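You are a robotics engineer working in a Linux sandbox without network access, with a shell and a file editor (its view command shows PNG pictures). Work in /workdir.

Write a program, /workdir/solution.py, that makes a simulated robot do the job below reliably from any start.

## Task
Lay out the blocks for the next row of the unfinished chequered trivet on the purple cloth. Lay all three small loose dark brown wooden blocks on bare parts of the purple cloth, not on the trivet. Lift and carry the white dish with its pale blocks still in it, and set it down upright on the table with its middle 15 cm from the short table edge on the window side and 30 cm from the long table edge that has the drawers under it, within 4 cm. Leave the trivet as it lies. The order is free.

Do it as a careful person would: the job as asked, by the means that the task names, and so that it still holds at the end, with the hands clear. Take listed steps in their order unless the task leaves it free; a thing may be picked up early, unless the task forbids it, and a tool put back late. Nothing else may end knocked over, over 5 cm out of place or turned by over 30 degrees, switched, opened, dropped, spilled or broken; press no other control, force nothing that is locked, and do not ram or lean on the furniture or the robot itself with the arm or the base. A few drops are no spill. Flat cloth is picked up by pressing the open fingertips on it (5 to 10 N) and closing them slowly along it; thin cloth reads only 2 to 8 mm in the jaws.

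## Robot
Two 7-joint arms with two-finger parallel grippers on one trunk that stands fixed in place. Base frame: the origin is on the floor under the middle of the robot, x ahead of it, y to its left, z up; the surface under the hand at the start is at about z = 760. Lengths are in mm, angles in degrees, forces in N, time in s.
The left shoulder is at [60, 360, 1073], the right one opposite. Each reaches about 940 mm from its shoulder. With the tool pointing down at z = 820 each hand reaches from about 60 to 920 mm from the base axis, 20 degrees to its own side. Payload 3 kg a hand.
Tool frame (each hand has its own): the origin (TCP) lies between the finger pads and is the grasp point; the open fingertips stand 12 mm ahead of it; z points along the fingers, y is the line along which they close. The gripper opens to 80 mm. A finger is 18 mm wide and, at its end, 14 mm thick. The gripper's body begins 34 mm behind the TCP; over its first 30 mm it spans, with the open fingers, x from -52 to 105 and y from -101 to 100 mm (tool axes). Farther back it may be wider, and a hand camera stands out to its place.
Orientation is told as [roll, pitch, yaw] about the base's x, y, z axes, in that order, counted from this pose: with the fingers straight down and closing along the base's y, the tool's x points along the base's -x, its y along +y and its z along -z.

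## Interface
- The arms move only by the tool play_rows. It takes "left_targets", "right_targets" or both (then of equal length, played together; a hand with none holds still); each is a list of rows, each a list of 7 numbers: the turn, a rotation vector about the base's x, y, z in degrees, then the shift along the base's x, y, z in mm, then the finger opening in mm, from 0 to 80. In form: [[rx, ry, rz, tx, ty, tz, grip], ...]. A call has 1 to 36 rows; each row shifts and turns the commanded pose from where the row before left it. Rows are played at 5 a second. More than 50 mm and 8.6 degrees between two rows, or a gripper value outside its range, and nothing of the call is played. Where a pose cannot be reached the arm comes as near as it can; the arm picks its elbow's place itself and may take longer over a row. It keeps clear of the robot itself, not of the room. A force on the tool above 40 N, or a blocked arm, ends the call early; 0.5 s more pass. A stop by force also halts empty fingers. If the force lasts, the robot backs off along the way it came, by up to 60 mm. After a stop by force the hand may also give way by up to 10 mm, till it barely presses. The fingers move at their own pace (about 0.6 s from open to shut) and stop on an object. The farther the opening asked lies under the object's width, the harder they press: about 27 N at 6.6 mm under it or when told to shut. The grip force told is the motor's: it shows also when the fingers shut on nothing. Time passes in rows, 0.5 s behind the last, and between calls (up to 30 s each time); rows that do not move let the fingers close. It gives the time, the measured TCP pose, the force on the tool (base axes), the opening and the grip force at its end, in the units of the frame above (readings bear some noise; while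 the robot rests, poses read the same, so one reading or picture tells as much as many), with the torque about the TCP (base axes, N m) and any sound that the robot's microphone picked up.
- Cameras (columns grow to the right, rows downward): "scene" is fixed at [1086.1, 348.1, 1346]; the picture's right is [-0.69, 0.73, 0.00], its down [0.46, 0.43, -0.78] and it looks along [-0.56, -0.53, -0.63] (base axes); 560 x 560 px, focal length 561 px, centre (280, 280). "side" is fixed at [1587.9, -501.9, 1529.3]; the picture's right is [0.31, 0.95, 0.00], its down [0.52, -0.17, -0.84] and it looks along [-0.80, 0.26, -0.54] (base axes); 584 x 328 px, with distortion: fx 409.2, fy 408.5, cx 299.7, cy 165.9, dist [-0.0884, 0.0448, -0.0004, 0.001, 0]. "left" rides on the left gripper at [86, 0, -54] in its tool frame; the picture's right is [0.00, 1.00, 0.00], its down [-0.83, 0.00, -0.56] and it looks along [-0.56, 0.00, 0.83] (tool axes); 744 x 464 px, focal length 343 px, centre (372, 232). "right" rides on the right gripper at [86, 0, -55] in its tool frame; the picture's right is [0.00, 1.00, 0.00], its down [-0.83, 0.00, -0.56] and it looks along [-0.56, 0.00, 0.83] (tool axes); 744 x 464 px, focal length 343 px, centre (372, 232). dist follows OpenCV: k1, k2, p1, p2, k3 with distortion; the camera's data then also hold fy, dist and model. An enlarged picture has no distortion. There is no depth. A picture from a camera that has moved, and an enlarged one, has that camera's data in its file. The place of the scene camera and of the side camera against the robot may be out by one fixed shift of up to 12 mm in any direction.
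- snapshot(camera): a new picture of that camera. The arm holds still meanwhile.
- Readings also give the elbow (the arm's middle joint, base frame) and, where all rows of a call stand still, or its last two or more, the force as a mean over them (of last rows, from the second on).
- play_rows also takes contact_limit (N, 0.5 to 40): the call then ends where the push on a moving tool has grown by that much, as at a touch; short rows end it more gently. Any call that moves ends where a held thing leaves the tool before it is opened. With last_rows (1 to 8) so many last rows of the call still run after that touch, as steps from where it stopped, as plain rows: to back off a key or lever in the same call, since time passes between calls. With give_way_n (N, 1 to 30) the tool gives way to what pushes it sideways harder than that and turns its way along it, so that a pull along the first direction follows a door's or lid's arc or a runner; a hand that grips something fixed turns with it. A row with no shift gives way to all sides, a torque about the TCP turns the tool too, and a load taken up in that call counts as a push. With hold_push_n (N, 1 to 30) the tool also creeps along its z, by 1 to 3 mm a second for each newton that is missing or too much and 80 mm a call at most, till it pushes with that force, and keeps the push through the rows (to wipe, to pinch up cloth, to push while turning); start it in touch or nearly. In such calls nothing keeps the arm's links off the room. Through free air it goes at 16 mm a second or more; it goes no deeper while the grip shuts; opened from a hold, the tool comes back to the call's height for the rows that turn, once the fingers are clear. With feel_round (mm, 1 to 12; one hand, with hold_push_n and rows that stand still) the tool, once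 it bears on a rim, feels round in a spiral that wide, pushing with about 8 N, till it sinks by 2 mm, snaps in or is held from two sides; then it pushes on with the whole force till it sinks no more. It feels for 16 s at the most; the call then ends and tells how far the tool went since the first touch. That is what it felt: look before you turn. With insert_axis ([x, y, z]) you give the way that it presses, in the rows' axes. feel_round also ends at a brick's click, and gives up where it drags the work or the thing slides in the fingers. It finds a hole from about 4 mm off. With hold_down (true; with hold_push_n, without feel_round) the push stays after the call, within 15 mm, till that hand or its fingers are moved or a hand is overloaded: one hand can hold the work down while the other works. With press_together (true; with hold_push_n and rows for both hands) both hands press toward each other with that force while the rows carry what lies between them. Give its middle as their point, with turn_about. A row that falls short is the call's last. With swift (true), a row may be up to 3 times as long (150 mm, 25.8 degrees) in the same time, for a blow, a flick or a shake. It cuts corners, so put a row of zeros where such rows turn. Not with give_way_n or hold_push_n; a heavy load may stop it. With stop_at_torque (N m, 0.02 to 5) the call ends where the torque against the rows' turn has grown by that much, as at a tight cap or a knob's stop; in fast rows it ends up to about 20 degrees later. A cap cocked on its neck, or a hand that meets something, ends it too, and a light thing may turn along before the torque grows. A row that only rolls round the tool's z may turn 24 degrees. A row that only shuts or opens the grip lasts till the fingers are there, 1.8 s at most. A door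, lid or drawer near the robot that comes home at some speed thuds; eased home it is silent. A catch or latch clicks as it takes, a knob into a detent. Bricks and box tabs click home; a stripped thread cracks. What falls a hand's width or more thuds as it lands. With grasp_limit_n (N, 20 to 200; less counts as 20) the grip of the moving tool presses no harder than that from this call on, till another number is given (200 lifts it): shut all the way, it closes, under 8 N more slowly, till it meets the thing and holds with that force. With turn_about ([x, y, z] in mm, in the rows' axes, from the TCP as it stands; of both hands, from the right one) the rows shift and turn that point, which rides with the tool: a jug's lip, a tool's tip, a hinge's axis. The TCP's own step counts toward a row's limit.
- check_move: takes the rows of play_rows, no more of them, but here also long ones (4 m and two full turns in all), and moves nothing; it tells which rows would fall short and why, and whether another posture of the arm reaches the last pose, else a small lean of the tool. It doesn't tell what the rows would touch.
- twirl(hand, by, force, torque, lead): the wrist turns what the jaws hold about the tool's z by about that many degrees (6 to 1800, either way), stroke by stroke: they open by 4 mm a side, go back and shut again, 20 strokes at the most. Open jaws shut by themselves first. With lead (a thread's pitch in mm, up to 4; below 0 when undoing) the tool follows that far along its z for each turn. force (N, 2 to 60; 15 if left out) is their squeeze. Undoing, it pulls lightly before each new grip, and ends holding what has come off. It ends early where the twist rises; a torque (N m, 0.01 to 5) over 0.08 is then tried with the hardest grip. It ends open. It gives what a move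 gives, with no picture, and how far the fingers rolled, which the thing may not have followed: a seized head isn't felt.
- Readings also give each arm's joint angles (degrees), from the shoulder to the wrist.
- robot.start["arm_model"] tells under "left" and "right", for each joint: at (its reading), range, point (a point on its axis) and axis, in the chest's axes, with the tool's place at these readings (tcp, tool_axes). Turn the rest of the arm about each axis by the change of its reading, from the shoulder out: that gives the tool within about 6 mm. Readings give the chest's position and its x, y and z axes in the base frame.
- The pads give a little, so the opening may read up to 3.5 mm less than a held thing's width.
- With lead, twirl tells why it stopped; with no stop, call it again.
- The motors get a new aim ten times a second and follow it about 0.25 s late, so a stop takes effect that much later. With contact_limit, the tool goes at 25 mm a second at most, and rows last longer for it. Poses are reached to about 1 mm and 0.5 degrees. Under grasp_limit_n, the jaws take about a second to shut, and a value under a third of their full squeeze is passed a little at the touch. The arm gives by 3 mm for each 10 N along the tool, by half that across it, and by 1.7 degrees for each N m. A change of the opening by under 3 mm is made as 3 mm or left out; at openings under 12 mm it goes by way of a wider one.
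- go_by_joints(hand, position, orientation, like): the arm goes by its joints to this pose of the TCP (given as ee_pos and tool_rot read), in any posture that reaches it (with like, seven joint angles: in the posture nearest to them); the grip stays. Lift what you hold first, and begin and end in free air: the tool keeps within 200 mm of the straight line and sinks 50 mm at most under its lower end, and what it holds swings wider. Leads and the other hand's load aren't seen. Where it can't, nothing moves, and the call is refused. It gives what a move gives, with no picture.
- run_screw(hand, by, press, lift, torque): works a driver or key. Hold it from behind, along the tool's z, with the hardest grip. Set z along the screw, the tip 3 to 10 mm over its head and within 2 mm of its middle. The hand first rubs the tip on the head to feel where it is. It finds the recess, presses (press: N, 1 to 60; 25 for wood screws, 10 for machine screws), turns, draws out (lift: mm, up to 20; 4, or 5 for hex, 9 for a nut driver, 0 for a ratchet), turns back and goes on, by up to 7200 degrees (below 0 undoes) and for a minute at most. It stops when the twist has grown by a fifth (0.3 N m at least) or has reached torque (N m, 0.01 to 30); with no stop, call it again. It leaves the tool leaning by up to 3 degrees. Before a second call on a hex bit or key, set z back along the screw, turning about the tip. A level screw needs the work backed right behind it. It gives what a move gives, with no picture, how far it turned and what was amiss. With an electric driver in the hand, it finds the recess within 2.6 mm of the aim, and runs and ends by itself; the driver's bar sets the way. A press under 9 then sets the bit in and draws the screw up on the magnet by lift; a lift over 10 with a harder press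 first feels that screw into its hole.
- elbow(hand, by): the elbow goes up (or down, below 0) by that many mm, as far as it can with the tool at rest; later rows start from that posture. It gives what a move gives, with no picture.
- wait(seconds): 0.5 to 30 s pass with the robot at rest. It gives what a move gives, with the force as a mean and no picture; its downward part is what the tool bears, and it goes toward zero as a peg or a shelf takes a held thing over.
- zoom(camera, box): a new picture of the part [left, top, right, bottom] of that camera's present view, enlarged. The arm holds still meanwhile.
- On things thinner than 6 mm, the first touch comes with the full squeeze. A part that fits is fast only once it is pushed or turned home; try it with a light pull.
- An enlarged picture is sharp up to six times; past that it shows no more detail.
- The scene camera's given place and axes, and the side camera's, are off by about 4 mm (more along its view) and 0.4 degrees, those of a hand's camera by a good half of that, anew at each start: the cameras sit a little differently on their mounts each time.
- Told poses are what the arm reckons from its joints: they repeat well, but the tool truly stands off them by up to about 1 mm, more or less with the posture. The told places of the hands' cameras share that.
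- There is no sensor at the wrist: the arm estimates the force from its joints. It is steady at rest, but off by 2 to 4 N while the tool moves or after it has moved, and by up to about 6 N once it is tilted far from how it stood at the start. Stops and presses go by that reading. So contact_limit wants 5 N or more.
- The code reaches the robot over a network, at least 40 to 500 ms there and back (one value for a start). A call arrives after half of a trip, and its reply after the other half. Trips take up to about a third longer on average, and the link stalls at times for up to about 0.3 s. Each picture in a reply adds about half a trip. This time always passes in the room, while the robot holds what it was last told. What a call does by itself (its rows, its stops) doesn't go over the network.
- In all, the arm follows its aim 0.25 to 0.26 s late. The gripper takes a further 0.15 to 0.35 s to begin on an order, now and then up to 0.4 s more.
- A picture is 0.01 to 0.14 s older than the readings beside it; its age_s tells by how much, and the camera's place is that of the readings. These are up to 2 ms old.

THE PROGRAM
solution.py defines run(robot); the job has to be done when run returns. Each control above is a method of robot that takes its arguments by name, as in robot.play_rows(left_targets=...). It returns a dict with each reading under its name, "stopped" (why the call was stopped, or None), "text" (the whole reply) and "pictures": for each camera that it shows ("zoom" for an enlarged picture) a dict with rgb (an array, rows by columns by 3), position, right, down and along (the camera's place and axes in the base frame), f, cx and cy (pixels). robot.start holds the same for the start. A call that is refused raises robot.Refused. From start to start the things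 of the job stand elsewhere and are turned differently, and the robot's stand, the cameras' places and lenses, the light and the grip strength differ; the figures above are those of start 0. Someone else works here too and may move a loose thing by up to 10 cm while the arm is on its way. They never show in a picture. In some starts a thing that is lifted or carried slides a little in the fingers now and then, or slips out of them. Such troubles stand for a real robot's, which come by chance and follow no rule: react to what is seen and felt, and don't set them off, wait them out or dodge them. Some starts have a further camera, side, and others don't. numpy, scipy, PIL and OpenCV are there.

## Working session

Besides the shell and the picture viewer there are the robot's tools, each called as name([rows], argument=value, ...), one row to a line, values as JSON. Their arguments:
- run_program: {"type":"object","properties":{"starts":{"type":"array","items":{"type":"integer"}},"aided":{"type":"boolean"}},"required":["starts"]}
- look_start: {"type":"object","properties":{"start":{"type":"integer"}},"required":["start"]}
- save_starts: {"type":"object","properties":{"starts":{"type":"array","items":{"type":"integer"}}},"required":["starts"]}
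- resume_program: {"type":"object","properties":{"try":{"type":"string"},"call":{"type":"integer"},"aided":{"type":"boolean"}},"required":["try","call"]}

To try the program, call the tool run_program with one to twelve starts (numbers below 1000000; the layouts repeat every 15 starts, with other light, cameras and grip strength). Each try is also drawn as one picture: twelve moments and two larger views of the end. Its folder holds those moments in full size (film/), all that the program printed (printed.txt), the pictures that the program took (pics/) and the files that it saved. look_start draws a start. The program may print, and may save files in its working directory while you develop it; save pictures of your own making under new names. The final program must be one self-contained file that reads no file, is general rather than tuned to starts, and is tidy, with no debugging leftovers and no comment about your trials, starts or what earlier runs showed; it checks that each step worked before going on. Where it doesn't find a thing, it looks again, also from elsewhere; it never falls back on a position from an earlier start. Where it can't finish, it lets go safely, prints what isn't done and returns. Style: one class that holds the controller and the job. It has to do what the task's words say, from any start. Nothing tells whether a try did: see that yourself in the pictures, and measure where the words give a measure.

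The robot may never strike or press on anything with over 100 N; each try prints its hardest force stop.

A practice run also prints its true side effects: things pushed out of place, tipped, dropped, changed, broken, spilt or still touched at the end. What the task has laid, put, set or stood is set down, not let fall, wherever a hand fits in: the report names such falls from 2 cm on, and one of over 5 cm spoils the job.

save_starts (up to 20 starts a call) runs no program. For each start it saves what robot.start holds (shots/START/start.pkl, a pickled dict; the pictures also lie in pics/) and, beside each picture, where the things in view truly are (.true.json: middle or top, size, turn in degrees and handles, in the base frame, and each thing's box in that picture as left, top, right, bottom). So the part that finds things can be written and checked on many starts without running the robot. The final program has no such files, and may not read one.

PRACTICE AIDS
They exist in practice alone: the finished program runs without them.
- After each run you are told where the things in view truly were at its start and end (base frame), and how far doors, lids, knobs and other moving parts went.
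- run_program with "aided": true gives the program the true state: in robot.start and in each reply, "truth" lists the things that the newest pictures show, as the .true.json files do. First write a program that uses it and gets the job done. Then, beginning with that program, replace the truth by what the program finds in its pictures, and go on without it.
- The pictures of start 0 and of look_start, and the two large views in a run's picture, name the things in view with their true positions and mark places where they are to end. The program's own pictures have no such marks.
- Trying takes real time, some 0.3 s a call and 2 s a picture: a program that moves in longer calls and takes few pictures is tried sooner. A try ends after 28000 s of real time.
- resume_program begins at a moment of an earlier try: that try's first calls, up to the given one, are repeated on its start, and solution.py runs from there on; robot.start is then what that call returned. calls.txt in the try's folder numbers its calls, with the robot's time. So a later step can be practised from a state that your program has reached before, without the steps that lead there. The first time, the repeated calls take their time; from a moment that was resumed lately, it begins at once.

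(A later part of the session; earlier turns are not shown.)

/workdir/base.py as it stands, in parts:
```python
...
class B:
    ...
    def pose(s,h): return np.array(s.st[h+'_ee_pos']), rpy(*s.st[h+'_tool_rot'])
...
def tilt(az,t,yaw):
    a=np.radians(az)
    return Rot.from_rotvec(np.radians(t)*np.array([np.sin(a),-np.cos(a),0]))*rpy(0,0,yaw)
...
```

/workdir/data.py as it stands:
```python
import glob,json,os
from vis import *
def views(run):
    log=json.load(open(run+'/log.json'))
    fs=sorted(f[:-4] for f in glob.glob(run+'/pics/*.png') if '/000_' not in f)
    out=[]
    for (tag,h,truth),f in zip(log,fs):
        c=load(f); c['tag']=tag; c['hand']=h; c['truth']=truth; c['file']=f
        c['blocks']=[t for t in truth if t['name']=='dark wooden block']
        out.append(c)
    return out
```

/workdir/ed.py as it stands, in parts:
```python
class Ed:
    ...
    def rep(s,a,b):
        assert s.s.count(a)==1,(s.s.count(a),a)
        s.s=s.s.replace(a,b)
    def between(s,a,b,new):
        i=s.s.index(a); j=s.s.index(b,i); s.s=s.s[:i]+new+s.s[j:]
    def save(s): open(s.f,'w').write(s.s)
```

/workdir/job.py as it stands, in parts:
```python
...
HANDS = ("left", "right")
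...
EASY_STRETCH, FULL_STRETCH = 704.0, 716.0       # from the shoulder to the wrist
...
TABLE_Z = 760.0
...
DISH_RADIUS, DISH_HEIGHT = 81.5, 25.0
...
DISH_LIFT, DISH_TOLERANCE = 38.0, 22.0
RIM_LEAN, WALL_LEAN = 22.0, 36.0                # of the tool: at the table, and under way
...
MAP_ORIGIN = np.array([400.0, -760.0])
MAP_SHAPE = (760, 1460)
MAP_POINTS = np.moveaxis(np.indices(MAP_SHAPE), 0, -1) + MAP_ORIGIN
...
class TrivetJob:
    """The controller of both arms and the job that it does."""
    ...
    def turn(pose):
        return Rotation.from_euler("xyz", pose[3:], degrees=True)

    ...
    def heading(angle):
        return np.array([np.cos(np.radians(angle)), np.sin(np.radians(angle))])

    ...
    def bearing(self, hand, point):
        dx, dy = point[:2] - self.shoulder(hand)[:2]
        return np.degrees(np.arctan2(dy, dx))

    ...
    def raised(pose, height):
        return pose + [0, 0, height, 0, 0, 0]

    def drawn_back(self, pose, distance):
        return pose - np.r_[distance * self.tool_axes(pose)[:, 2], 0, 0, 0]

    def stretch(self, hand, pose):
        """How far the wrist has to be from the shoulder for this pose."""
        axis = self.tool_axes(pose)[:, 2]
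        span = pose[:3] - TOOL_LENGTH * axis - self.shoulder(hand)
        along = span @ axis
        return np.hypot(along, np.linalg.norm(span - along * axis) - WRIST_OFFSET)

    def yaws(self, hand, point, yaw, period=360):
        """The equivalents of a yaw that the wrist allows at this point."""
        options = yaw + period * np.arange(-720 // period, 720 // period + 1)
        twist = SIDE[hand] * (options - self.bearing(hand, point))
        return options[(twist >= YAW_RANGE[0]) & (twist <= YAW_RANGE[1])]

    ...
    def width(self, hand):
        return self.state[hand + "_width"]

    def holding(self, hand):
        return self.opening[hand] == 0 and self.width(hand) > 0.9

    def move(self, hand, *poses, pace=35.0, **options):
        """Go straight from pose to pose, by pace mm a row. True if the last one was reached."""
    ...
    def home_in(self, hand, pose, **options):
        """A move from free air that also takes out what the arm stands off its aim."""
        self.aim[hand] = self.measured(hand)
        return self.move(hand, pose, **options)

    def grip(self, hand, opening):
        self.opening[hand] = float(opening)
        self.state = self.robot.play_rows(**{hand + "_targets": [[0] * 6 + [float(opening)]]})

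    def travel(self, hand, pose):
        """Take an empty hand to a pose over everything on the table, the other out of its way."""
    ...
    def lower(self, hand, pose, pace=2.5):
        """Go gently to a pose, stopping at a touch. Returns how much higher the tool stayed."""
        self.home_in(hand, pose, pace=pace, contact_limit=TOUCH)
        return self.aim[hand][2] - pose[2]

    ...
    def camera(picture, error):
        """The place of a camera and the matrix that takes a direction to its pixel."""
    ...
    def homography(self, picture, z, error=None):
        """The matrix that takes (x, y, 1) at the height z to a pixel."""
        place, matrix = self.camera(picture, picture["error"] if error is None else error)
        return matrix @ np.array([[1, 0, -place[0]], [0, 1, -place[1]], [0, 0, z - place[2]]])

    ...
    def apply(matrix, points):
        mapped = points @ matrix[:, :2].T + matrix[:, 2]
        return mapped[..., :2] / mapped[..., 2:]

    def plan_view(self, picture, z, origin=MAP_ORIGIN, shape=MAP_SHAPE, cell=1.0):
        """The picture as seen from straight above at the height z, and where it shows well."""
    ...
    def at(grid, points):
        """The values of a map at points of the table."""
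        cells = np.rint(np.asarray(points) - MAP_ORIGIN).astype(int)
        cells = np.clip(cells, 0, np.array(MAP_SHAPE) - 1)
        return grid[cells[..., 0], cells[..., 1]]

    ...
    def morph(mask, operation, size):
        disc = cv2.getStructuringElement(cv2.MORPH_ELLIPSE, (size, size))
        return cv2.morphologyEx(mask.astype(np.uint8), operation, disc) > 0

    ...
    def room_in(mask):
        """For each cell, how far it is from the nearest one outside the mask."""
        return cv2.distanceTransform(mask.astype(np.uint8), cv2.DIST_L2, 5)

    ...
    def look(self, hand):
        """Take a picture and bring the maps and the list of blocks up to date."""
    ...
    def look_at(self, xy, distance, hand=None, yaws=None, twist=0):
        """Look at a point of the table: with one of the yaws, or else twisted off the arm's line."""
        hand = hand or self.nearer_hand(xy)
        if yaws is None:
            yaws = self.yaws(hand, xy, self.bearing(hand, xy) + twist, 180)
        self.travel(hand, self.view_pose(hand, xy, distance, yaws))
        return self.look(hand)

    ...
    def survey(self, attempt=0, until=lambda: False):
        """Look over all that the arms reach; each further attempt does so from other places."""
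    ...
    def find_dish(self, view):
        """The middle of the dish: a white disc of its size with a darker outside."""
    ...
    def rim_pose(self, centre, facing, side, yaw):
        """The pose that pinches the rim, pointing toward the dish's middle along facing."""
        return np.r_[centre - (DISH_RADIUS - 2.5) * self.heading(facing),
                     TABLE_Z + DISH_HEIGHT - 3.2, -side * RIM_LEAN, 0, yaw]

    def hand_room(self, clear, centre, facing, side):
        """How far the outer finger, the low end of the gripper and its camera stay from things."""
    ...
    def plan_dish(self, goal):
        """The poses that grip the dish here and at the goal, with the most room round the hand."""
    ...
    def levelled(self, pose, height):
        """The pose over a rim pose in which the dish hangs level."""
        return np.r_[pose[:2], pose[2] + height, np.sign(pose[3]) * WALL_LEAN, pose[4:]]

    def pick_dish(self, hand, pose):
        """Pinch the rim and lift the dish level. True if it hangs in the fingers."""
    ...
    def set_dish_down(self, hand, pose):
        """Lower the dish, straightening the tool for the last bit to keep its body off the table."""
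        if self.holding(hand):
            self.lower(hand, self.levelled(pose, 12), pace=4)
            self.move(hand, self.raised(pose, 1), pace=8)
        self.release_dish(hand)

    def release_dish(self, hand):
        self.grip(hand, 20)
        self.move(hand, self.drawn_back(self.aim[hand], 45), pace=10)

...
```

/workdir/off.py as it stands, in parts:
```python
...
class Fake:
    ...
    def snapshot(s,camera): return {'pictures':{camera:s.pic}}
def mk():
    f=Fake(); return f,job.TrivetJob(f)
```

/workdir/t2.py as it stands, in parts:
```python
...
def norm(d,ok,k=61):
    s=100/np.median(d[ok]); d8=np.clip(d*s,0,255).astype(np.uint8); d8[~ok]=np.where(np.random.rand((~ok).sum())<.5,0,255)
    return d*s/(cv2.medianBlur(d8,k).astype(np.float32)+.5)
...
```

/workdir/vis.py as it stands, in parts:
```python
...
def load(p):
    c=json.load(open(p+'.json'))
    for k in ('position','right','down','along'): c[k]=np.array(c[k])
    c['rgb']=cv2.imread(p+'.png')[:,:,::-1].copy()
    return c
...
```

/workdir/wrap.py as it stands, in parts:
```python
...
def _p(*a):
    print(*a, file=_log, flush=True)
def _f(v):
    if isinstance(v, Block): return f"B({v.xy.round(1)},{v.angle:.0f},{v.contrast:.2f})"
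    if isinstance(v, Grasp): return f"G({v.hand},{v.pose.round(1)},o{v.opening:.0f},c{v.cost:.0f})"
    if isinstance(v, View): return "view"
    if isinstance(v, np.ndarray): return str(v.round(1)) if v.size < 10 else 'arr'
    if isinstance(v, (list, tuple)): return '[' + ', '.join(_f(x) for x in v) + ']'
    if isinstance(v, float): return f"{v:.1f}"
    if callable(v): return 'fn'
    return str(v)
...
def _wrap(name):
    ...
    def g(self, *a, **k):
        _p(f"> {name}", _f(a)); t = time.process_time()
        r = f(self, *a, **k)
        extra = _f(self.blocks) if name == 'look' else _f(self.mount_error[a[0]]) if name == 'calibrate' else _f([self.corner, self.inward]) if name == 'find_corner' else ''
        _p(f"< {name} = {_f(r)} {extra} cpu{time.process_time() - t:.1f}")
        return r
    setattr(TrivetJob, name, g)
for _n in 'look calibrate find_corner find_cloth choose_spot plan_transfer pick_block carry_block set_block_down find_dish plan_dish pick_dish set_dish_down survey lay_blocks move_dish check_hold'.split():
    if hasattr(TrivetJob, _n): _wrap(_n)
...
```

View /workdir/runs/014_start1002/film.png

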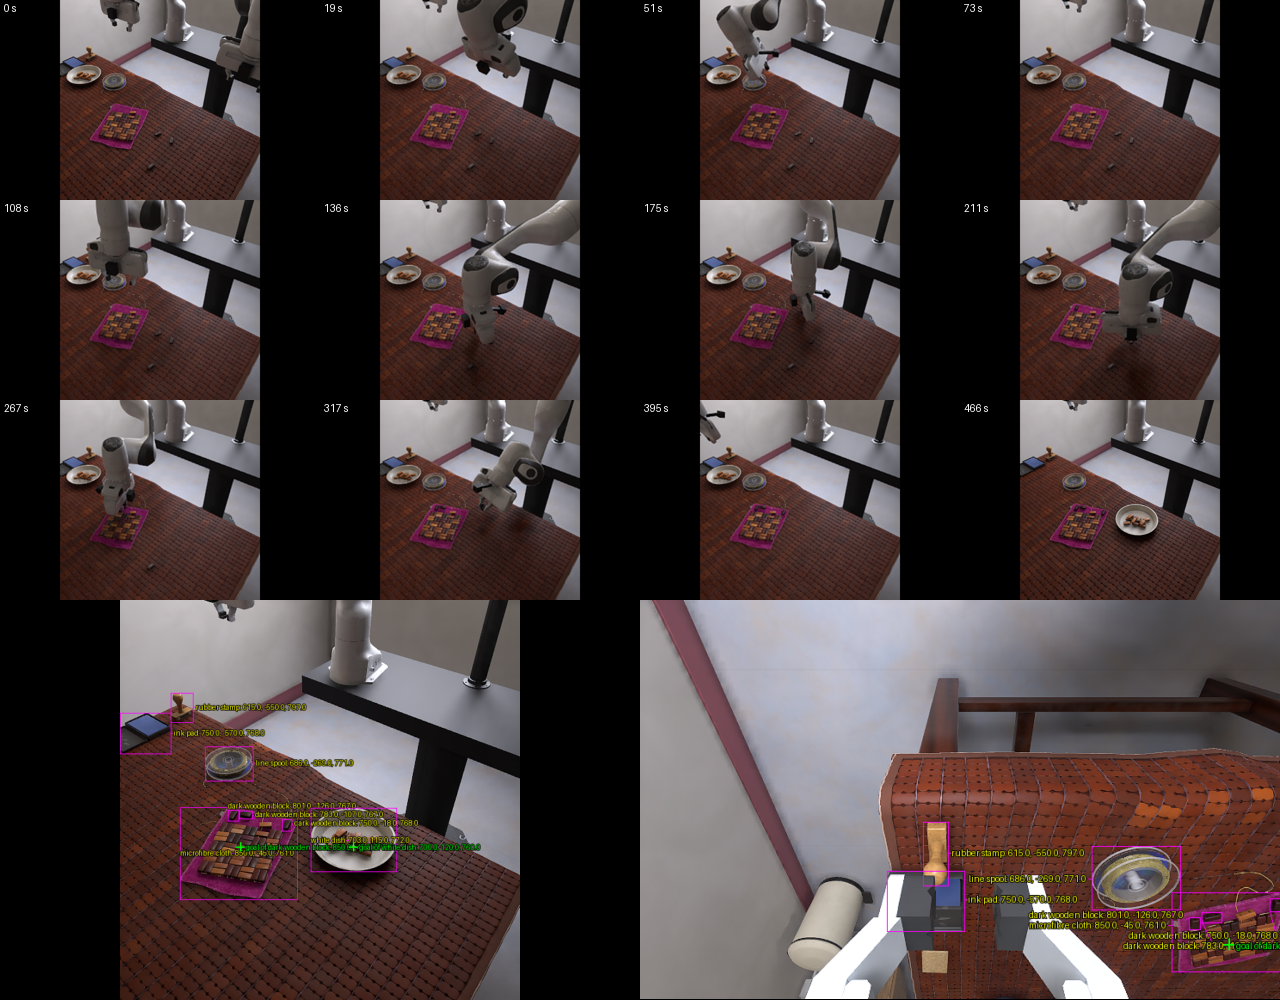

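```bash
cd /workdir; cat > inject.py <<'EOF'


# ---------------------------------------------------------------- development: injected faults
_mv = TrivetJob.move
_left = {'dish': list(DISH_DROPS), 'block': list(BLOCK_DROPS)}
def _mv2(self, hand, *poses, pace=35.0, **o):
    kind = 'dish' if pace == 16 else 'block' if pace == 22 else None
    if kind and _left[kind]:
        f = _left[kind].pop(0)
        if f is not None:
            pts = [self.aim[hand], *poses]
            L = np.r_[0, np.cumsum([np.linalg.norm((b - a)[:3]) + 1e-6 for a, b in zip(pts, pts[1:])])]
            k = int(np.searchsorted(L, f * L[-1]))
            p = pts[k - 1] + (pts[k] - pts[k - 1]) * (f * L[-1] - L[k - 1]) / (L[k] - L[k - 1])
            _mv(self, hand, *poses[:k - 1], p, pace=pace)
            _p('INJECT drop', kind, f, p.round())
            self.grip(hand, 40)
            self.robot.wait(seconds=1)
            self.robot.snapshot(camera='scene')
            _mv(self, hand, self.drawn_back(p, 25), pace=10)
            self.grip(hand, 0)
            self.robot.snapshot(camera='scene')
            return False
    return _mv(self, hand, *poses, pace=pace, **o)
TrivetJob.move = _mv2
EOF
cat > mkinj.sh <<'EOF'
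# usage: sh mkinj.sh "[dish fractions]" "[block fractions]"
(cat job.py wrap.py; echo "DISH_DROPS, BLOCK_DROPS = $1, $2"; cat inject.py) > solution.py
EOF
sh mkinj.sh "[0.28]" "[]"; sed -n 88,94p runs/014_start1000/calls.txt; grep -n "#90 \|#89 \|#91 " runs/014_start1000/trace.txt | cut -c1-200
```

```text
88 192.2 s play_rows
89 197.3 s play_rows
90 197.4 s snapshot
91 201.8 s play_rows
92 201.8 s snapshot
93 207.8 s play_rows
94 207.9 s snapshot
204:      #89 t197.3 right n22 [778.4, -27.5, 889.1] [-0.2, 0.1, 25.1] w19.0 F[-0.8, 0.6, 0.6] M[-0.08, -0.2, -0.12]  
206:      #90 snapshot {'camera': 'right'}
212:      #91 t201.8 right n15 [769.0, -370.7, 969.5] [0.2, 15.2, -0.8] w19.0 F[2.0, -0.4, 0.1] M[0.05, 0.25, -0.08]  
```

resume_program(try="014_start1000", call=90)

```text
start 1000: the program ran to its end; ended at 761 s after 241 calls; force stops 0; side effects: pale block was pushed out of place; pale block was pushed out of place; pale block was pushed out of place; pale block was pushed out of place; picture: runs/015_start1000/film.png
truly, at the start (base frame, mm): dark wooden block middle [708.0, 67.0, 764.0], turned -119.0 degrees; microfibre cloth middle [850.0, 5.0, 761.0], its own corners [[910.0, 115.0, 762.0], [727.0, 39.0, 762.0], [789.0, -107.0, 762.0], [974.0, -26.0, 762.0]], 100% lying open; dark wooden block middle [667.0, 130.0, 764.0], turned 124.0 degrees; dark wooden block middle [784.0, 151.0, 764.0], turned -138.0 degrees; white dish middle [750.0, -370.0, 772.0], turned 180.0 degrees; bamboo mat top [1300.0, -160.0, 760.0], turned -180.0 degrees; line spool middle [686.0, -218.0, 771.0], turned 180.0 degrees; threading needle middle [690.0, -92.0, 761.0], turned -80.0 degrees; spool line middle [745.0, -233.0, 764.0]; pale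 wooden block middle [717.0, -347.0, 768.0], turned -32.0 degrees; pale wooden block middle [748.0, -344.0, 776.0], turned 8.0 degrees; pale wooden block middle [740.0, -347.0, 768.0], turned -69.0 degrees; pale wooden block middle [753.0, -337.0, 768.0], turned -68.0 degrees; pale wooden block middle [741.0, -367.0, 776.0], turned 32.0 degrees; working line middle [732.0, -17.0, 762.0]; pale wooden block middle [736.0, -375.0, 768.0], turned -69.0 degrees
truly, at the end (base frame, mm): dark wooden block middle [797.0, -67.0, 767.0], turned -157.0 degrees; microfibre cloth middle [850.0, 5.0, 761.0], its own corners [[910.0, 115.0, 762.0], [727.0, 39.0, 762.0], [789.0, -107.0, 762.0], [974.0, -26.0, 762.0]], 100% lying open; dark wooden block middle [781.0, -46.0, 767.0], turned 113.0 degrees; dark wooden block middle [748.0, 36.0, 768.0], turned -157.0 degrees; white dish middle [745.0, -216.0, 794.0], turned -177.0 degrees; bamboo mat top [1300.0, -160.0, 760.0], turned -180.0 degrees; rubber stamp middle [615.0, -500.0, 797.0], turned -180.0 degrees; ink pad middle [750.0, -520.0, 768.0], turned -90.0 degrees
truly, parts that move: block pair turns from 0 (shut) to 16 (open) degrees: -0.1 at the start, -0.1 to -0 on the way, -0 at the end; block pair turns from 0 (shut) to 16 (open) degrees: -1.5 at the start, -1.5 to -1.5 on the way, -1.5 at the end; block pair turns from 0 (shut) to 16 (open) degrees: -0.1 at the start, -0.1 to -0 on the way, -0 at the end; block pair turns from 0 (shut) to 16 (open) degrees: 0 at the start, 0 to 0.1 on the way, 0.1 at the end; block pair turns from 0 (shut) to 16 (open) degrees: 0.1 at the start, 0.1 to 0.1 on the way, 0.1 at the end; block pair turns from 0 (shut) to 16 (open) degrees: -0.1 at the start, -0.1 to -0 on the way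, -0 at the end; block pair turns from 0 (shut) to 16 (open) degrees: -0.8 at the start, -0.8 to -0.8 on the way, -0.8 at the end; block pair turns from 0 (shut) to 16 (open) degrees: 0.1 at the start, 0.1 to 0.1 on the way, 0.1 at the end
Not done: the dish was not seen at its place.
```

```bash
cd /workdir; python tr.py 015_start1000 1 | cut -c1-170 | head -60; ls runs/015_start1000/pics | grep scene | head; cat mont.py
```

```text
# > survey []
#14 find_dish = [ 751.3 -366.6]
#16 find_dish = [ 751.6 -369.2]
#18 find_dish = [ 749.2 -367.9]
#26 calibrate = None [ 0.1 0.5 -1.5 0 -0 0 ]
#35 calibrate = None [ 0.8 -0.7 4.2 -0 0 -0 ]
#37 find_corner = True [[555.5 466.5], [[ 1 0]
#40 find_cloth = True
#42 choose_spot = None
#42 lay_blocks = 0
#44 find_dish = [ 751.1 -369.4]
#44 plan_dish = [right, [ 673.3 -355.6 781.8 -22 0 80 ], [630.5 182.8 781.8 -22 0 80 ]]
#46 find_dish = [ 748.7 -367.8]
#51 pick_dish = True
INJECT drop dish 0.28 [ 661. -205.  820.  -36.    0.   80.]
#63 find_dish = [ 739 -215.5]
#63 plan_dish = [right, [ 678.5 -266.3 781.8 -22 0 130 ], [638.5 132 781.8 -22 0 118 ]]
#65 pick_dish = False
#67 find_dish = [ 739.2 -216.1]
#67 plan_dish = [right, [ 688.4 -276.6 781.8 -22 0 140 ], [637.3 134.4 781.8 -22 0 116 ]]
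#69 pick_dish = False
#71 find_dish = [ 739.2 -215.5]
#71 plan_dish = [left, [ 678.7 -164.7 781.8 22 0 -130 ], [ 647.8 219.8 781.8 22 0 -130 ]]
#77 pick_dish = False
#83 > survey [1]
#98 find_dish = [ 746.6 -211.7]
#102 > survey [2]
#120 find_dish = [ 739.2 -220.5]
#124 > survey [3]
#140 find_dish = [ 747.4 -217.3]
#144 > survey [4]
#158 find_dish = [ 745.7 -207.4]
#158 move_dish = False
#160 choose_spot = None
#160 lay_blocks = 0
#164 > survey [1]
#178 find_dish = [ 742.2 -214.9]
#182 > survey [2]
#200 find_dish = [ 738.6 -220.4]
#204 > survey [3]
#222 find_dish = [ 747.1 -217.2]
#226 > survey [4]
#240 find_dish = [ 746.1 -207 ]
#240 move_dish = False
177_scene.json
177_scene.png
180_scene.json
180_scene.png
import sys
from PIL import Image
out=sys.argv[1]; cols=int(sys.argv[2]); ims=[Image.open(f).convert('RGB') for f in sys.argv[3:]]
w=max(i.size[0] for i in ims); h=max(i.size[1] for i in ims)
M=Image.new('RGB',(w*cols,h*((len(ims)+cols-1)//cols)))
for i,im in enumerate(ims): M.paste(im,((i%cols)*w,(i//cols)*h))
M.save(out)
```

```bash
cd /workdir; ls runs/015_start1000/pics | grep png | tr '\n' ' ' | cut -c1-900
```

```text
114_right.png 118_left.png 120_left.png 123_left.png 125_left.png 129_right.png 131_right.png 133_right.png 135_right.png 138_right.png 140_right.png 142_right.png 144_right.png 148_left.png 150_left.png 152_left.png 155_left.png 157_left.png 160_right.png 163_right.png 165_right.png 167_right.png 177_scene.png 180_scene.png 181_right.png 185_right.png 187_right.png 190_right.png 192_right.png 194_right.png 201_left.png 206_right.png 208_right.png 211_left.png 214_left.png 216_left.png 218_left.png 221_right.png 224_right.png 227_right.png 229_right.png 232_left.png 234_left.png 236_left.png 239_left.png 242_right.png 244_right.png 246_right.png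 248_right.png 251_right.png 253_right.png 256_left.png 258_left.png 260_left.png 262_left.png 266_right.png 268_right.png 270_right.png 272_right.png 274_right.png 277_left.png 280_left.png 282_left.png 284_left.png 287_right.png 289_right.png 29
```

```bash
cd /workdir; P=runs/015_start1000/pics; python mont.py v/a.png 2 $P/177_scene.png $P/185_right.png $P/187_right.png $P/201_left.png
```

```text
(no output)
```

View /workdir/v/a.png

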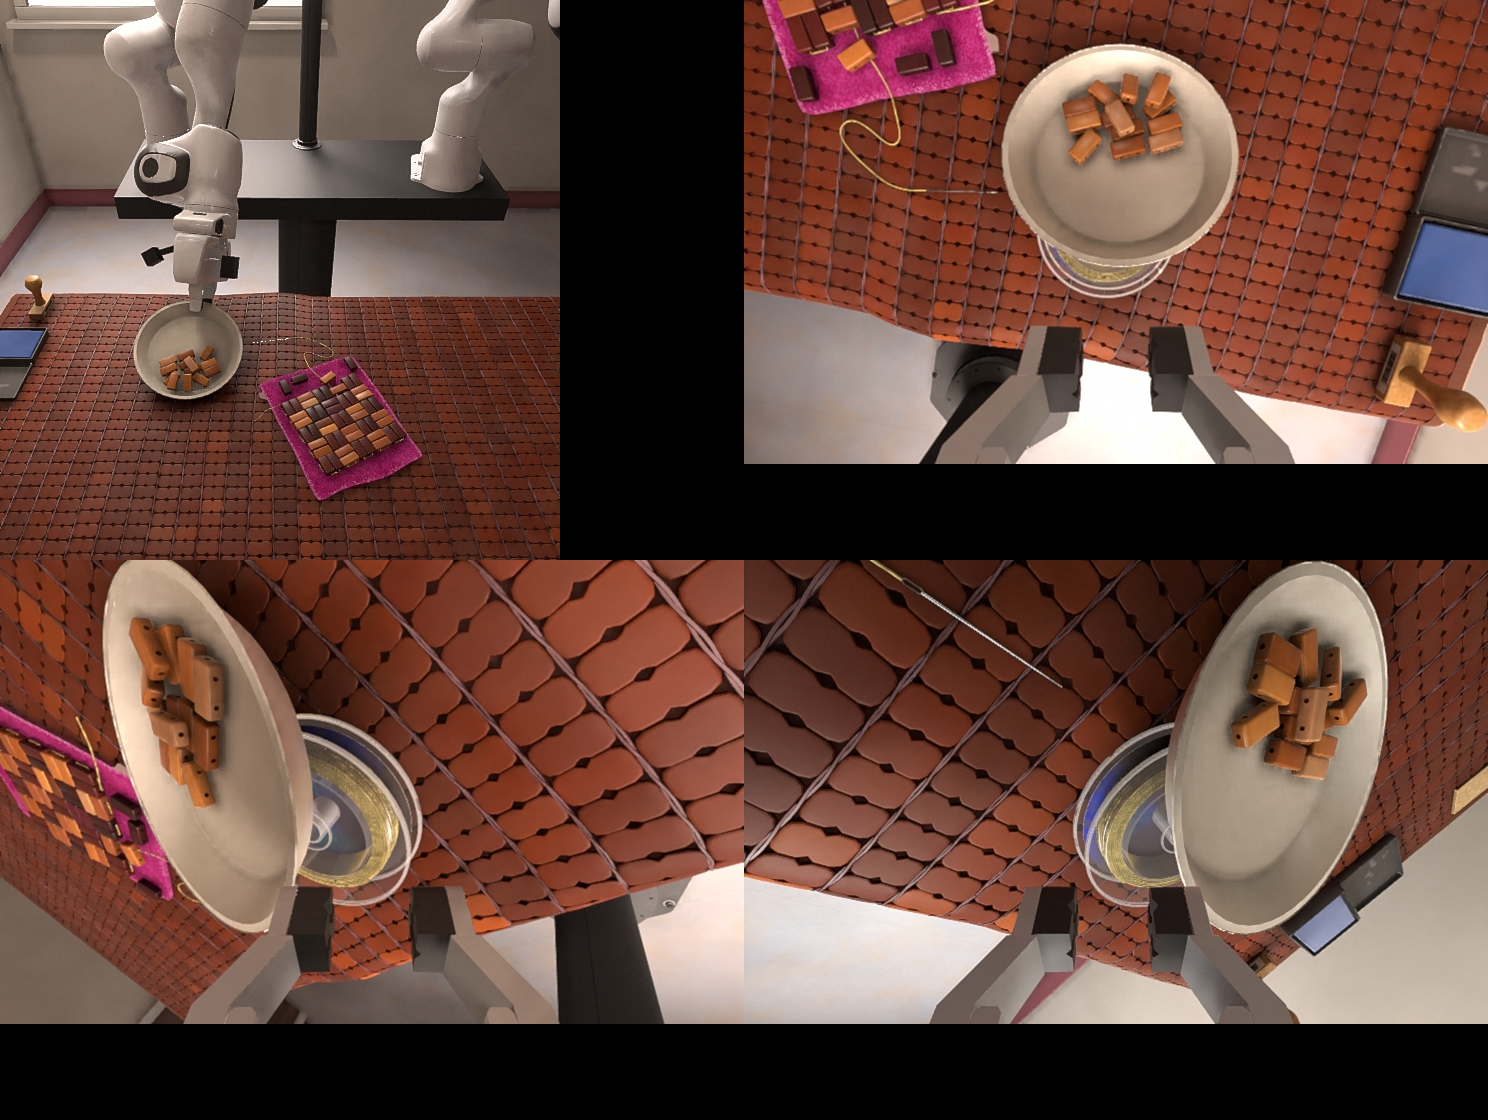

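```bash
cd /workdir; cat off.py; cat ed.py; cat h.py | head -40; cat runs/015_start1000/pics/185_right.json | head -c 700
```

```text
from data import *
import job, pickle, time
class Fake:
    def __init__(s): s.start=pickle.load(open('shots/0/start.pkl','rb')); s.pic=None
    def snapshot(s,camera): return {'pictures':{camera:s.pic}}
def mk():
    f=Fake(); return f,job.TrivetJob(f)
class Ed:
    def __init__(s,f='job.py'): s.f=f; s.s=open(f).read()
    def rep(s,a,b):
        assert s.s.count(a)==1,(s.s.count(a),a)
        s.s=s.s.replace(a,b)
    def between(s,a,b,new):
        i=s.s.index(a); j=s.s.index(b,i); s.s=s.s[:i]+new+s.s[j:]
    def save(s): open(s.f,'w').write(s.s)
import glob,json,re,sys,pickle,importlib
from off import *
def run_views(run):
    """pictures of a wrapped run, with truth, mount error and masks"""
    tr=open(f'runs/{run}/trace.txt').read()
    err={}
    for h,m in zip(re.findall(r'> calibrate \[(\w+)\]',tr),re.findall(r'< calibrate = None \[([^\]]*)\]',tr)): err[h]=np.array(m.split(),float)
    ncloth=int(re.findall(r'#(\d+) snapshot',tr[:tr.index('< find_cloth = True')])[-1]) if '< find_cloth = True' in tr else 10**9
    log=json.load(open(f'runs/{run}/log.json'))
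    fs=sorted(f[:-4] for f in glob.glob(f'runs/{run}/pics/*.png') if '/000_' not in f)
    m=cv2.imread(f'runs/{run}/maps.png'); trivet=(m[...,0]>=130); outline=m[...,2]>0
    out=[]
    for (n,h,truth),f in zip(log,fs):
        c=load(f); c.update(n=n,hand=h,truth=truth,file=f,err=err.get(h,np.zeros(6)),late=n>ncloth,run=run)
        c['blocks']=[t for t in truth if t['name']=='dark wooden block']
        out.append(c)
    return out,trivet,outline
{"position": [729.7, -213.6, 1048.6], "right": [0.2115, -0.9774, 0.0045], "down": [-0.9649, -0.2081, 0.1604], "along": [-0.1558, -0.0383, -0.9871], "f": 342.6, "cx": 372.0, "cy": 232.0, "age_s": 0.086}
```

```bash
cd /workdir; for r in runs/00[6-9]_* runs/01[0-2]_*; do grep -B1 INHANDDISH $r/trace.txt | grep truth | python -c "
import sys
for l in sys.stdin:
    T=eval(l[14:]); print('$r',[t for t in T if t[2]>785])"; done; grep -h -B3 INHANDDISH runs/014_*/trace.txt | grep ' M\[' | cut -c1-170; n=$(grep INHANDDISH runs/014_start1003/trace.txt | cut -d' ' -f2); echo $n; ls runs/014_start1003/pics | grep png | tail -6
```

```text
runs/012_start12 [(705.0, 123.0, 809.0, -178.0, 1)]
runs/012_start13 [(710.0, 125.0, 810.0, -177.0, 1)]
runs/012_start14 [(702.0, 163.0, 809.0, 174.0, 1)]
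      #100 t226.7 right n36 [635.7, 154.9, 819.7] [-36.1, 0.3, 69.3] w1.8 F[-0.5, -3.0, 0.6] M[0.45, -0.02, 0.08]  
      #101 t228.1 right n3 [632.5, 197.4, 819.5] [-36.3, 0.2, 68.1] w1.8 F[1.1, -0.8, -0.1] M[0.13, 0.11, -0.11]  
      #122 t294.5 right n34 [625.9, 82.5, 818.9] [-35.8, 0.0, 80.1] w2.4 F[1.3, -0.3, 1.0] M[0.0, 0.09, 0.03]  
      #159 t423.6 right n34 [630.2, 146.9, 819.4] [-36.2, -0.1, 69.9] w2.7 F[0.7, -0.9, -0.4] M[0.01, 0.22, -0.05]  
      #100 t225.1 right n34 [633.0, 146.2, 818.4] [-36.0, 0.0, 69.9] w2.2 F[-0.8, -0.8, 0.9] M[0.01, 0.09, -0.01]  
      #101 t236.4 right n35 [632.0, 199.0, 819.7] [-35.6, 0.0, 70.1] w2.4 F[-0.1, 0.1, -0.6] M[0.08, 0.12, 0.08]  
101
116_right.png
118_right.png
127_right.png
134_right.png
136_right.png
138_right.pnggrep: runs/006_start0/trace.txt: No such file or directory
grep: runs/007_start1/trace.txt: No such file or directory
grep: runs/007_start2/trace.txt: No such file or directory
grep: runs/007_start3/trace.txt: No such file or directory
grep: runs/007_start4/trace.txt: No such file or directory
grep: runs/007_start5/trace.txt: No such file or directory
grep: runs/007_start6/trace.txt: No such file or directory
grep: runs/007_start7/trace.txt: No such file or directory
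grep: runs/007_start8/trace.txt: No such file or directory
```

```bash
cd /workdir; ls runs/014_start100[03]/pics/*.png | awk -F/ '{print $2"/"$4}' | grep -E "/1[12][0-9]" | tr '\n' ' '; python mont.py v/a.png 2 runs/014_start1003/pics/118_right.png runs/014_start1003/pics/127_right.png
```

```text
014_start1000/113_right.png 014_start1000/115_right.png 014_start1000/118_right.png 014_start1000/127_right.png 014_start1003/113_right.png 014_start1003/116_right.png 014_start1003/118_right.png 014_start1003/127_right.png 
```

View /workdir/v/a.png

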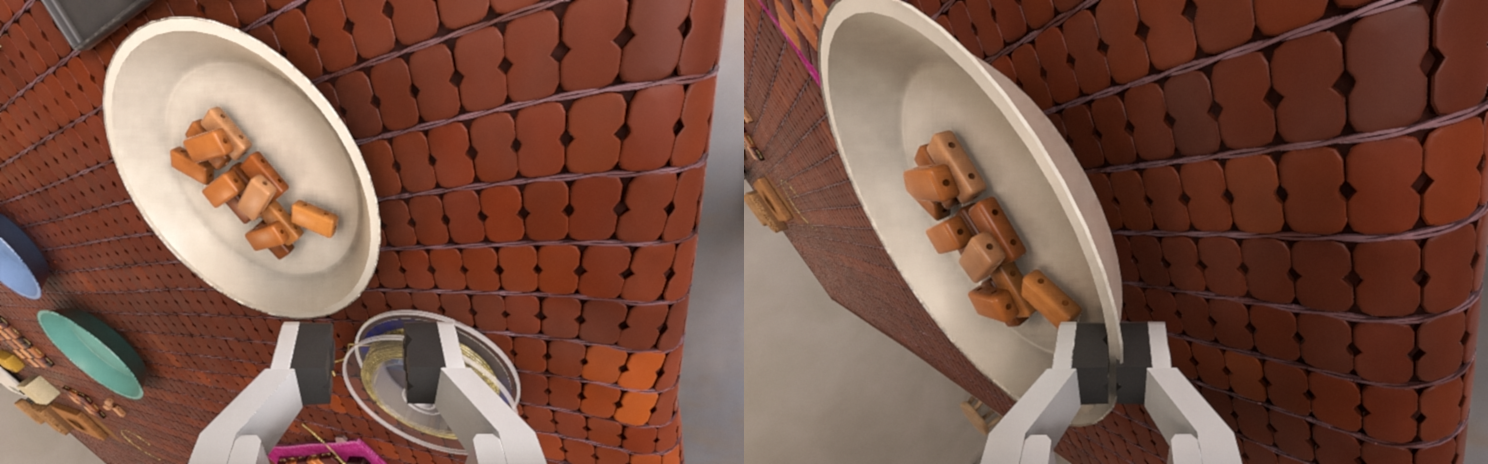

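```bash
cd /workdir; cp job.py job_v2.py; cat > e1.py <<'EOF'
from ed import Ed
e=Ed()
e.rep('''DISH_RADIUS, DISH_HEIGHT = 81.5, 25.0
''','''DISH_RADIUS, DISH_FOOT_RADIUS, DISH_HEIGHT = 81.5, 58.0, 25.0
RIM_Z = TABLE_Z + DISH_HEIGHT - 0.5
''')
e.rep('DISH_LIFT, DISH_TOLERANCE = 38.0, 22.0','DISH_LIFT, DISH_TOLERANCE = 35.0, 22.0')
e.rep('''Grasp = namedtuple(''','''Dish = namedtuple("Dish", "xy rise tilt", defaults=(0.0, Rotation.identity()))
Grasp = namedtuple(''')
e.between('    def homography(','    @staticmethod\n    def apply(','''    def homography(self, picture, z, error=None):
        """The matrix that takes (x, y, 1) to a pixel: at the height z, or on the plane z . (x, y, 1)."""
        place, matrix = self.camera(picture, picture["error"] if error is None else error)
        onto_plane = np.array([[1, 0, 0], [0, 1, 0], z if np.ndim(z) else [0, 0, z]])
        return matrix @ (onto_plane - np.outer(place, [0, 0, 1]))

''')
e.rep('(aside < 2.0 * (place[2] - z))','(aside < 2.0 * (place[2] - TABLE_Z - 5))')
e.between('    def find_dish(','    def rim_pose(','''    @staticmethod
    def rim_plane(dish):
        normal = dish.tilt.apply([0, 0, 1])
        slope = -normal[:2] / normal[2]
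        return np.r_[slope, RIM_Z + dish.rise - slope @ dish.xy]

    def find_rim(self, view, plane=RIM_Z):
        """The middle and the rim's pixels of a white disc of the dish's size, darker outside."""
        rgb, seen = self.plan_view(view.picture, plane)
        white = cv2.GaussianBlur(np.log(rgb.min(axis=2) + 15), (0, 0), 0.8)
        pale = (rgb.min(axis=2) > 0.6 * rgb.max(axis=2)) & (rgb.min(axis=2) > 50)
        signed = np.where(seen, np.where(pale, 1, -1), 0).astype(np.float32)
        distance = np.hypot(*np.mgrid[-95:96, -95:96]) - DISH_RADIUS
        inside, outside = (distance > -22) & (distance < -3), (distance > 3) & (distance < 12)
        fit = cv2.filter2D(signed, -1, np.float32(inside / inside.sum() - outside / outside.sum()))
        if fit.max() < 0.9:
            return None
        centre = np.unravel_index(fit.argmax(), MAP_SHAPE) + MAP_ORIGIN
        rays = self.heading(np.arange(0, 360, 3)).T
        radii = np.arange(DISH_RADIUS - 14, DISH_RADIUS + 18)
        samples = centre + rays[:, None] * radii[:, None]
        profile = self.at(white, samples)
        fall = profile[:, :-3] - profile[:, 3:]
        good = self.at(seen, samples).all(axis=1) & (fall.max(axis=1) > 0.3)
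        rim = (centre + rays * (radii[fall.argmax(axis=1)] + 1.5)[:, None])[good]
        if len(rim) < 45:
            return None
        circle = least_squares(lambda c: np.linalg.norm(rim - c[:2], axis=1) - c[2],
                               np.r_[centre, DISH_RADIUS], loss="cauchy")
        if np.median(abs(circle.fun)) > 2.5 or abs(circle.x[2] - DISH_RADIUS) > 10:
            return None
        return Rim(circle.x[:2], view.picture, self.apply(self.homography(view.picture, plane), rim))

    def note_dish(self, view):
        rim = self.find_rim(view)
        if rim:
            self.dish = Dish(rim.xy)

    def fit_dish(self, rims):
        """The place, rise and tilt of the dish from views of its rim."""
        def dish(values):
            return Dish(values[:2], values[2], Rotation.from_rotvec([*values[3:5], 0], degrees=True))

        def misfit(values):
            plane = self.rim_plane(dish(values))
            spokes = np.concatenate([self.apply(np.linalg.inv(self.homography(rim.picture, plane)),
                                                rim.pixels) for rim in rims]) - values[:2]
            radii = np.hypot(np.linalg.norm(spokes, axis=1), spokes @ plane[:2])
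            return radii - DISH_RADIUS - values[5]

        values = least_squares(misfit, np.r_[rims[0].xy, np.zeros(4)], loss="cauchy").x
        self.dbg2 = values
        on_table = values[2] < 4 and np.linalg.norm(values[3:5]) < 3
        return Dish(np.mean([rim.xy for rim in rims], axis=0)) if on_table else dish(values)

    def locate_dish(self):
        """Measure the dish from two sides, searching for it if it is not where it was."""
        for attempt in range(1, 5):
            for distance in (300, 380, 330) if self.dish else ():
                xy = self.dish.xy
                aside = 60 * self.heading(self.bearing("right", xy) + 90)
                views = [self.look_at(point, distance, "right") for point in (xy - aside, xy + aside)]
                rims = [rim for rim in map(self.find_rim, views) if rim]
                if len(rims) == 2 and np.linalg.norm(rims[0].xy - rims[1].xy) < 25:
                    self.dish = self.fit_dish(rims)
                    return True
                if rims:
                    self.dish = Dish(rims[-1].xy)
            self.dish = None
            self.survey(attempt, until=lambda: self.dish)
        return False

''')
e.rep('''View = namedtuple(''','''Rim = namedtuple("Rim", "xy picture pixels")
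View = namedtuple(''')
e.between('    def hand_room(','    def hand_room(','''    def dish_middle(self, pose):
        """Where the middle of the dish is when a hand in this pose holds it."""
        return pose[:2] + (DISH_RADIUS - 2.5) * self.heading(pose[5] + 90 * np.sign(pose[3]))

    def as_dish_lies(self, pose):
        """A rim pose, raised and tilted as the dish is."""
        middle = np.r_[self.dish.xy, RIM_Z]
        angles = (self.dish.tilt * self.turn(pose)).as_euler("xyz", degrees=True)
        angles[2] += 360 * round((pose[5] - angles[2]) / 360)
        return self.raised(np.r_[middle + self.dish.tilt.apply(pose[:3] - middle), angles],
                           self.dish.rise)

''')
e.between('    def plan_dish(','    def levelled(','''    def plan_dish(self, goal):
        """The hand and the rim poses for the dish here and at the goal, with the most room round."""
        here = self.dish.xy
        off_table = (MAP_POINTS - self.corner) @ self.inward[0] < 20
        maps = []
        for centre in (here, goal):
            own = np.linalg.norm(MAP_POINTS - centre, axis=2) < DISH_RADIUS + 16
            maps.append(self.room_in(self.morph(self.plain | off_table | own, cv2.MORPH_CLOSE, 11)))
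        plans = []
        for hand, facing, side in itertools.product(HANDS, range(-180, 180, 10), (1, -1)):
            for yaw, swing in itertools.product(self.yaws(hand, here, facing + 90 * side),
                                                (0, 12, -12, 24, -24, 40, -40, 60, -60, 90, -90)):
                start = self.rim_pose(here, facing, side, yaw)
                end = self.rim_pose(goal, facing + swing, side, yaw + swing)
                grip = self.as_dish_lies(start)
                if (max(self.stretch(hand, pose) for pose in (grip, end)) < EASY_STRETCH + 4
                        and np.isclose(self.yaws(hand, end, end[5]), end[5]).any()):
                    room = (2 * self.hand_room(maps[0], here, facing, side)
                            + self.hand_room(maps[1], goal, facing + swing, side))
                    askew = abs((facing - self.bearing(hand, here) + 180) % 360 - 180)
                    sunk = max(start[2] - grip[2] + abs(grip[3]) - RIM_LEAN, 0)
                    cost = abs(swing) / 3 + 10 * (abs(swing) > 25) + askew / 10 + 20 * sunk - room
                    plans.append((cost, hand, start, end))
        return min(plans, key=lambda plan: plan[0])[1:] if plans else None

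    def dish_route(self, start, end):
        """Poses that take the dish round what is tall, so that it would land flat if it slipped."""
        heights = self.heights()
        heights[np.linalg.norm(MAP_POINTS - self.dish.xy, axis=2) < DISH_RADIUS + 25] = 0
        disc = cv2.getStructuringElement(cv2.MORPH_ELLIPSE, (int(2 * DISH_FOOT_RADIUS) - 11,) * 2)
        under = cv2.dilate(heights, disc)
        line = np.linspace(start, end, 25)
        middles = np.array([self.dish_middle(pose) for pose in line])
        along = np.linalg.norm(middles - middles[0], axis=1)
        routes = []
        for peak, size in itertools.product(along[1:-1], range(0, 121, 10)):
            shifts = np.outer(size * np.exp(-((along - peak) / 100) ** 2), self.inward[0])
            shifts[[0, -1]] = 0
            routes.append(((self.at(under, middles + shifts) ** 2).sum() + size, shifts))
        line[:, :2] += min(routes, key=lambda route: route[0])[1]
        return line[1:]

''')
e.between('    def pick_dish(','    def set_dish_down(','''    def pick_dish(self, hand, pose):
        """Pinch the rim and lift the dish level. True if it hangs in the fingers."""
        grip = self.as_dish_lies(pose)
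        self.opening[hand] = 22.0
        if not self.travel(hand, self.drawn_back(grip, 70)):
            return False
        rim = self.find_rim(self.look(hand), self.rim_plane(self.dish))
        if rim is None or np.linalg.norm(rim.xy - self.dish.xy) > 13:
            return False
        self.home_in(hand, self.drawn_back(grip, 25), pace=15)
        if self.lower(hand, grip) < 3:
            self.grip(hand, 0)
            if self.holding(hand) and self.width(hand) < 12:
                self.carries += 1
                self.move(hand, self.levelled(pose, min(12 + 2 * self.dish.rise, DISH_LIFT)), pace=10)
                self.move(hand, self.levelled(pose, DISH_LIFT), pace=6)
                if self.holding(hand):
                    return True
        self.release_dish(hand)
        return False

''')
e.between('            if np.linalg.norm(self.dish - goal) < DISH_TOLERANCE','        return False\n\n    # ------------------------------------------------------------------ the job','''            if np.linalg.norm(self.dish.xy - goal) < DISH_TOLERANCE:
                return self.dish.tilt.magnitude() == 0
            plan = self.plan_dish(goal)
            if plan is None or attempt == 8:
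                return False
            hand, start, end = plan
            route = self.dish_route(*(self.levelled(pose, DISH_LIFT) for pose in (start, end)))
            if self.pick_dish(hand, start):
                self.move(hand, *route, pace=16)
                here = self.aim[hand]
                self.dish = Dish(self.dish_middle(here))
                self.set_dish_down(hand, np.r_[here[:2], end[2:5], here[5]])
''')
e.save()
EOF
python e1.py; cat data.py | head -30
cat > t9.py <<'EOF'
import sys,glob,re,itertools
from off import *
import job
np.set_printoptions(suppress=True,precision=1)
for run in sys.argv[1:]:
    f,J=mk()
    tr=open(f'runs/{run}/trace.txt').read()
    err={h:np.array(m.split(),float) for h,m in zip(re.findall(r'> calibrate \[(\w+)\]',tr),re.findall(r'< calibrate = None \[([^\]]*)\]',tr))}
    rims=[]
    for fn in sorted(glob.glob(f'runs/{run}/pics/*_right.png')):
        c=load(fn[:-4])
        if c['position'][2]<1000 or '/000' in fn: continue
        c['error']=err['right']
        r=J.find_rim(job.View(c,*[None]*5))
        if r: rims.append((fn.split('/')[-1][:3],r)); 
    for (a,ra),(b,rb) in itertools.combinations(rims,2):
        base=np.linalg.norm(np.array(ra.picture['position'])-rb.picture['position'])
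        if np.linalg.norm(ra.xy-rb.xy)<25 and 90<base<230 and min(len(ra.pixels),len(rb.pixels))>90:
            J.fit_dish([ra,rb]); print(run,a,b,round(base),len(ra.pixels),len(rb.pixels),J.dbg2)
EOF
OMP_NUM_THREADS=1 python t9.py 014_start1000 014_start1001 014_start1002 014_start1003 014_start1004 013_start102 013_start131; OMP_NUM_THREADS=1 python t9.py 015_start1000 | tail -12
```

```text
import glob,json,os
from vis import *
def views(run):
    log=json.load(open(run+'/log.json'))
    fs=sorted(f[:-4] for f in glob.glob(run+'/pics/*.png') if '/000_' not in f)
    out=[]
    for (tag,h,truth),f in zip(log,fs):
        c=load(f); c['tag']=tag; c['hand']=h; c['truth']=truth; c['file']=f
        c['blocks']=[t for t in truth if t['name']=='dark wooden block']
        out.append(c)
    return out
```

```bash
cd /workdir; sed -i 's/^        if np.linalg.norm(ra.xy-rb.xy)<25 and 90<base<230 and min(len(ra.pixels),len(rb.pixels))>90:/        if np.linalg.norm(ra.xy-rb.xy)<25 and 70<base<300:/' t9.py; OMP_NUM_THREADS=1 python t9.py 014_start1000 014_start1001 014_start1002  013_start102 013_start131 | head -30; OMP_NUM_THREADS=1 python t9.py 015_start1000 | tail -12; cat vis.py | head -20; python -c "
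import json,glob
for f in sorted(glob.glob('runs/014_start1000/pics/*_right.json')): print(f[-14:],json.load(open(f))['position'])" | head -8
```

```text
014_start1000 018 021 240 57 85 [ 751.9 -367.7   -0.3   -1.9    0.6    0.9]
014_start1000 018 023 252 57 55 [ 752.  -368.5   -2.4    0.7   -1.1    2.4]
014_start1000 018 115 241 57 120 [ 751.1 -368.4   -1.    -1.6    0.5    1.4]
014_start1000 021 023 99 85 55 [ 751.1 -368.4   -3.2   -0.4   -0.4    1.8]
014_start1000 023 115 83 55 120 [ 750.2 -368.5   -1.1   -1.3   -0.8    1.1]
014_start1001 020 023 98 83 57 [ 747.5 -471.3    0.8    0.8   -0.1    1.7]
014_start1001 020 140 95 83 120 [ 747.9 -471.2    0.2    0.2   -0.7    1.5]
014_start1001 023 140 120 57 120 [ 747.2 -471.4    1.8    0.4   -1.8    1.1]
014_start1002 022 024 99 83 58 [ 752.  -420.9   -2.5   -0.1   -0.3    2.3]
014_start1002 024 186 89 58 120 [ 751.3 -420.6   -0.3   -0.1   -1.5    1.7]
013_start102 020 023 99 83 57 [ 749.8 -419.4   -3.6    0.    -1.3    1.6]
013_start102 023 163 88 57 120 [ 749.7 -419.6   -4.3   -0.1   -1.3    1.5]
013_start131 020 023 99 83 57 [ 747.3 -468.     8.    -0.1    0.2    0.6]
013_start131 020 145 94 83 120 [ 748.6 -469.8    4.3    0.6   -0.     2.1]
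013_start131 023 145 124 57 120 [ 749.1 -469.5    5.    -0.1    0.2    2. ]
015_start1000 185 270 110 119 69 [ 748.9 -213.7   18.    -4.1   18.9    2.2]
015_start1000 185 330 86 119 68 [ 748.6 -213.7   20.4   -4.    18.3    1.3]
015_start1000 190 244 91 117 68 [ 748.5 -213.6   20.6   -4.    17.8    1.2]
015_start1000 190 270 109 117 69 [ 748.8 -213.7   17.9   -4.1   18.7    2.2]
015_start1000 190 330 89 117 68 [ 748.6 -213.7   20.4   -3.9   18.1    1.3]
015_start1000 194 244 90 118 68 [ 748.  -213.5   20.3   -4.3   17.1    1. ]
015_start1000 194 270 109 118 69 [ 748.5 -214.    18.    -3.8   18.4    2. ]
015_start1000 194 330 88 118 68 [ 748.1 -213.6   20.1   -4.3   17.5    1.1]
015_start1000 244 270 196 68 69 [ 749.4 -214.    18.8   -4.3   18.7    1.8]
015_start1000 270 289 148 69 94 [ 749.5 -213.6   17.9   -4.2   18.9    2.1]
015_start1000 270 330 194 69 68 [ 749.4 -214.1   18.8   -4.2   18.8    1.8]
015_start1000 270 376 148 69 94 [ 749.7 -214.    19.1   -4.3   19.2    1.8]
import json, numpy as np, cv2
def load(p):
    c=json.load(open(p+'.json'))
    for k in ('position','right','down','along'): c[k]=np.array(c[k])
    c['rgb']=cv2.imread(p+'.png')[:,:,::-1].copy()
    return c
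def proj(c,P):
    d=np.asarray(P,float)-c['position']; z=d@c['along']
    x=d@c['right']/z; y=d@c['down']/z
    if 'dist' in c:
        k1,k2,p1,p2,k3=c['dist']; r2=x*x+y*y; k=1+k1*r2+k2*r2*r2+k3*r2**3
        x,y=x*k+2*p1*x*y+p2*(r2+2*x*x), y*k+p1*(r2+2*y*y)+2*p2*x*y
    return np.stack([c['cx']+c['f']*x,c['cy']+c.get('fy',c['f'])*y],-1)
def back(c,uv,z):
    uv=np.asarray(uv,float)
    d=c['along']+((uv[...,:1]-c['cx'])/c['f'])*c['right']+((uv[...,1:]-c['cy'])/c['f'])*c['down']
    return c['position']+d*((z-c['position'][2])/d[...,2:])
def ortho(c,x0,x1,y0,y1,z,res):
    X,Y=np.meshgrid(np.arange(x0,x1,res),np.arange(y0,y1,res),indexing='ij')
    uv=(proj(c,np.stack([X,Y,np.full_like(X,z,dtype=float)],-1))-.5).astype(np.float32)
000_right.json [461.4, -188.5, 1020.3]
015_right.json [619.7, -127.7, 1060.3]
018_right.json [692.2, -128.3, 1032.1]
021_right.json [716.8, -367.0, 1041.7]
023_right.json [619.3, -367.4, 1061.2]
026_right.json [660.6, -87.8, 951.6]
028_right.json [643.2, -88.1, 950.1]
031_right.json [648.5, -100.8, 949.9]
```

```bash
cd /workdir; cat > e2.py <<'EOF'
from ed import Ed
e=Ed()
e.rep('''        on_table = values[2] < 4 and np.linalg.norm(values[3:5]) < 3
''','''        least_rise = 5 if self.at(self.outline, values[:2]) else 14
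        on_table = values[2] < least_rise and np.linalg.norm(values[3:5]) < 3.5
''')
e.save()
e=Ed('wrap.py')
e.rep('''    if isinstance(v, View): return "view"
''','''    if isinstance(v, View): return "view"
    if isinstance(v, Rim): return f"Rim({v.xy.round(1)},{len(v.pixels)})"
    if isinstance(v, Dish): return f"Dish({v.xy.round(1)},{v.rise:.1f},{v.tilt.as_rotvec(degrees=True).round(1)})"
''')
e.rep("if name == 'find_corner' else ''","if name == 'find_corner' else _f(self.dbg2) if name == 'fit_dish' else ' '.join('%.0f,%.0f' % tuple(self.dish_middle(p)) for p in r[::3]) if name == 'dish_route' else ''")
e.rep('find_dish plan_dish','find_rim fit_dish dish_route plan_dish')
e.save()
e=Ed('tr.py')
e.s=e.s.replace("find_dish","find_rim")
e.save()
EOF
python e2.py; sh mkinj.sh "[0.3]" "[]"; python -c "import ast;ast.parse(open('solution.py').read())"
```

```text
(no output)
```

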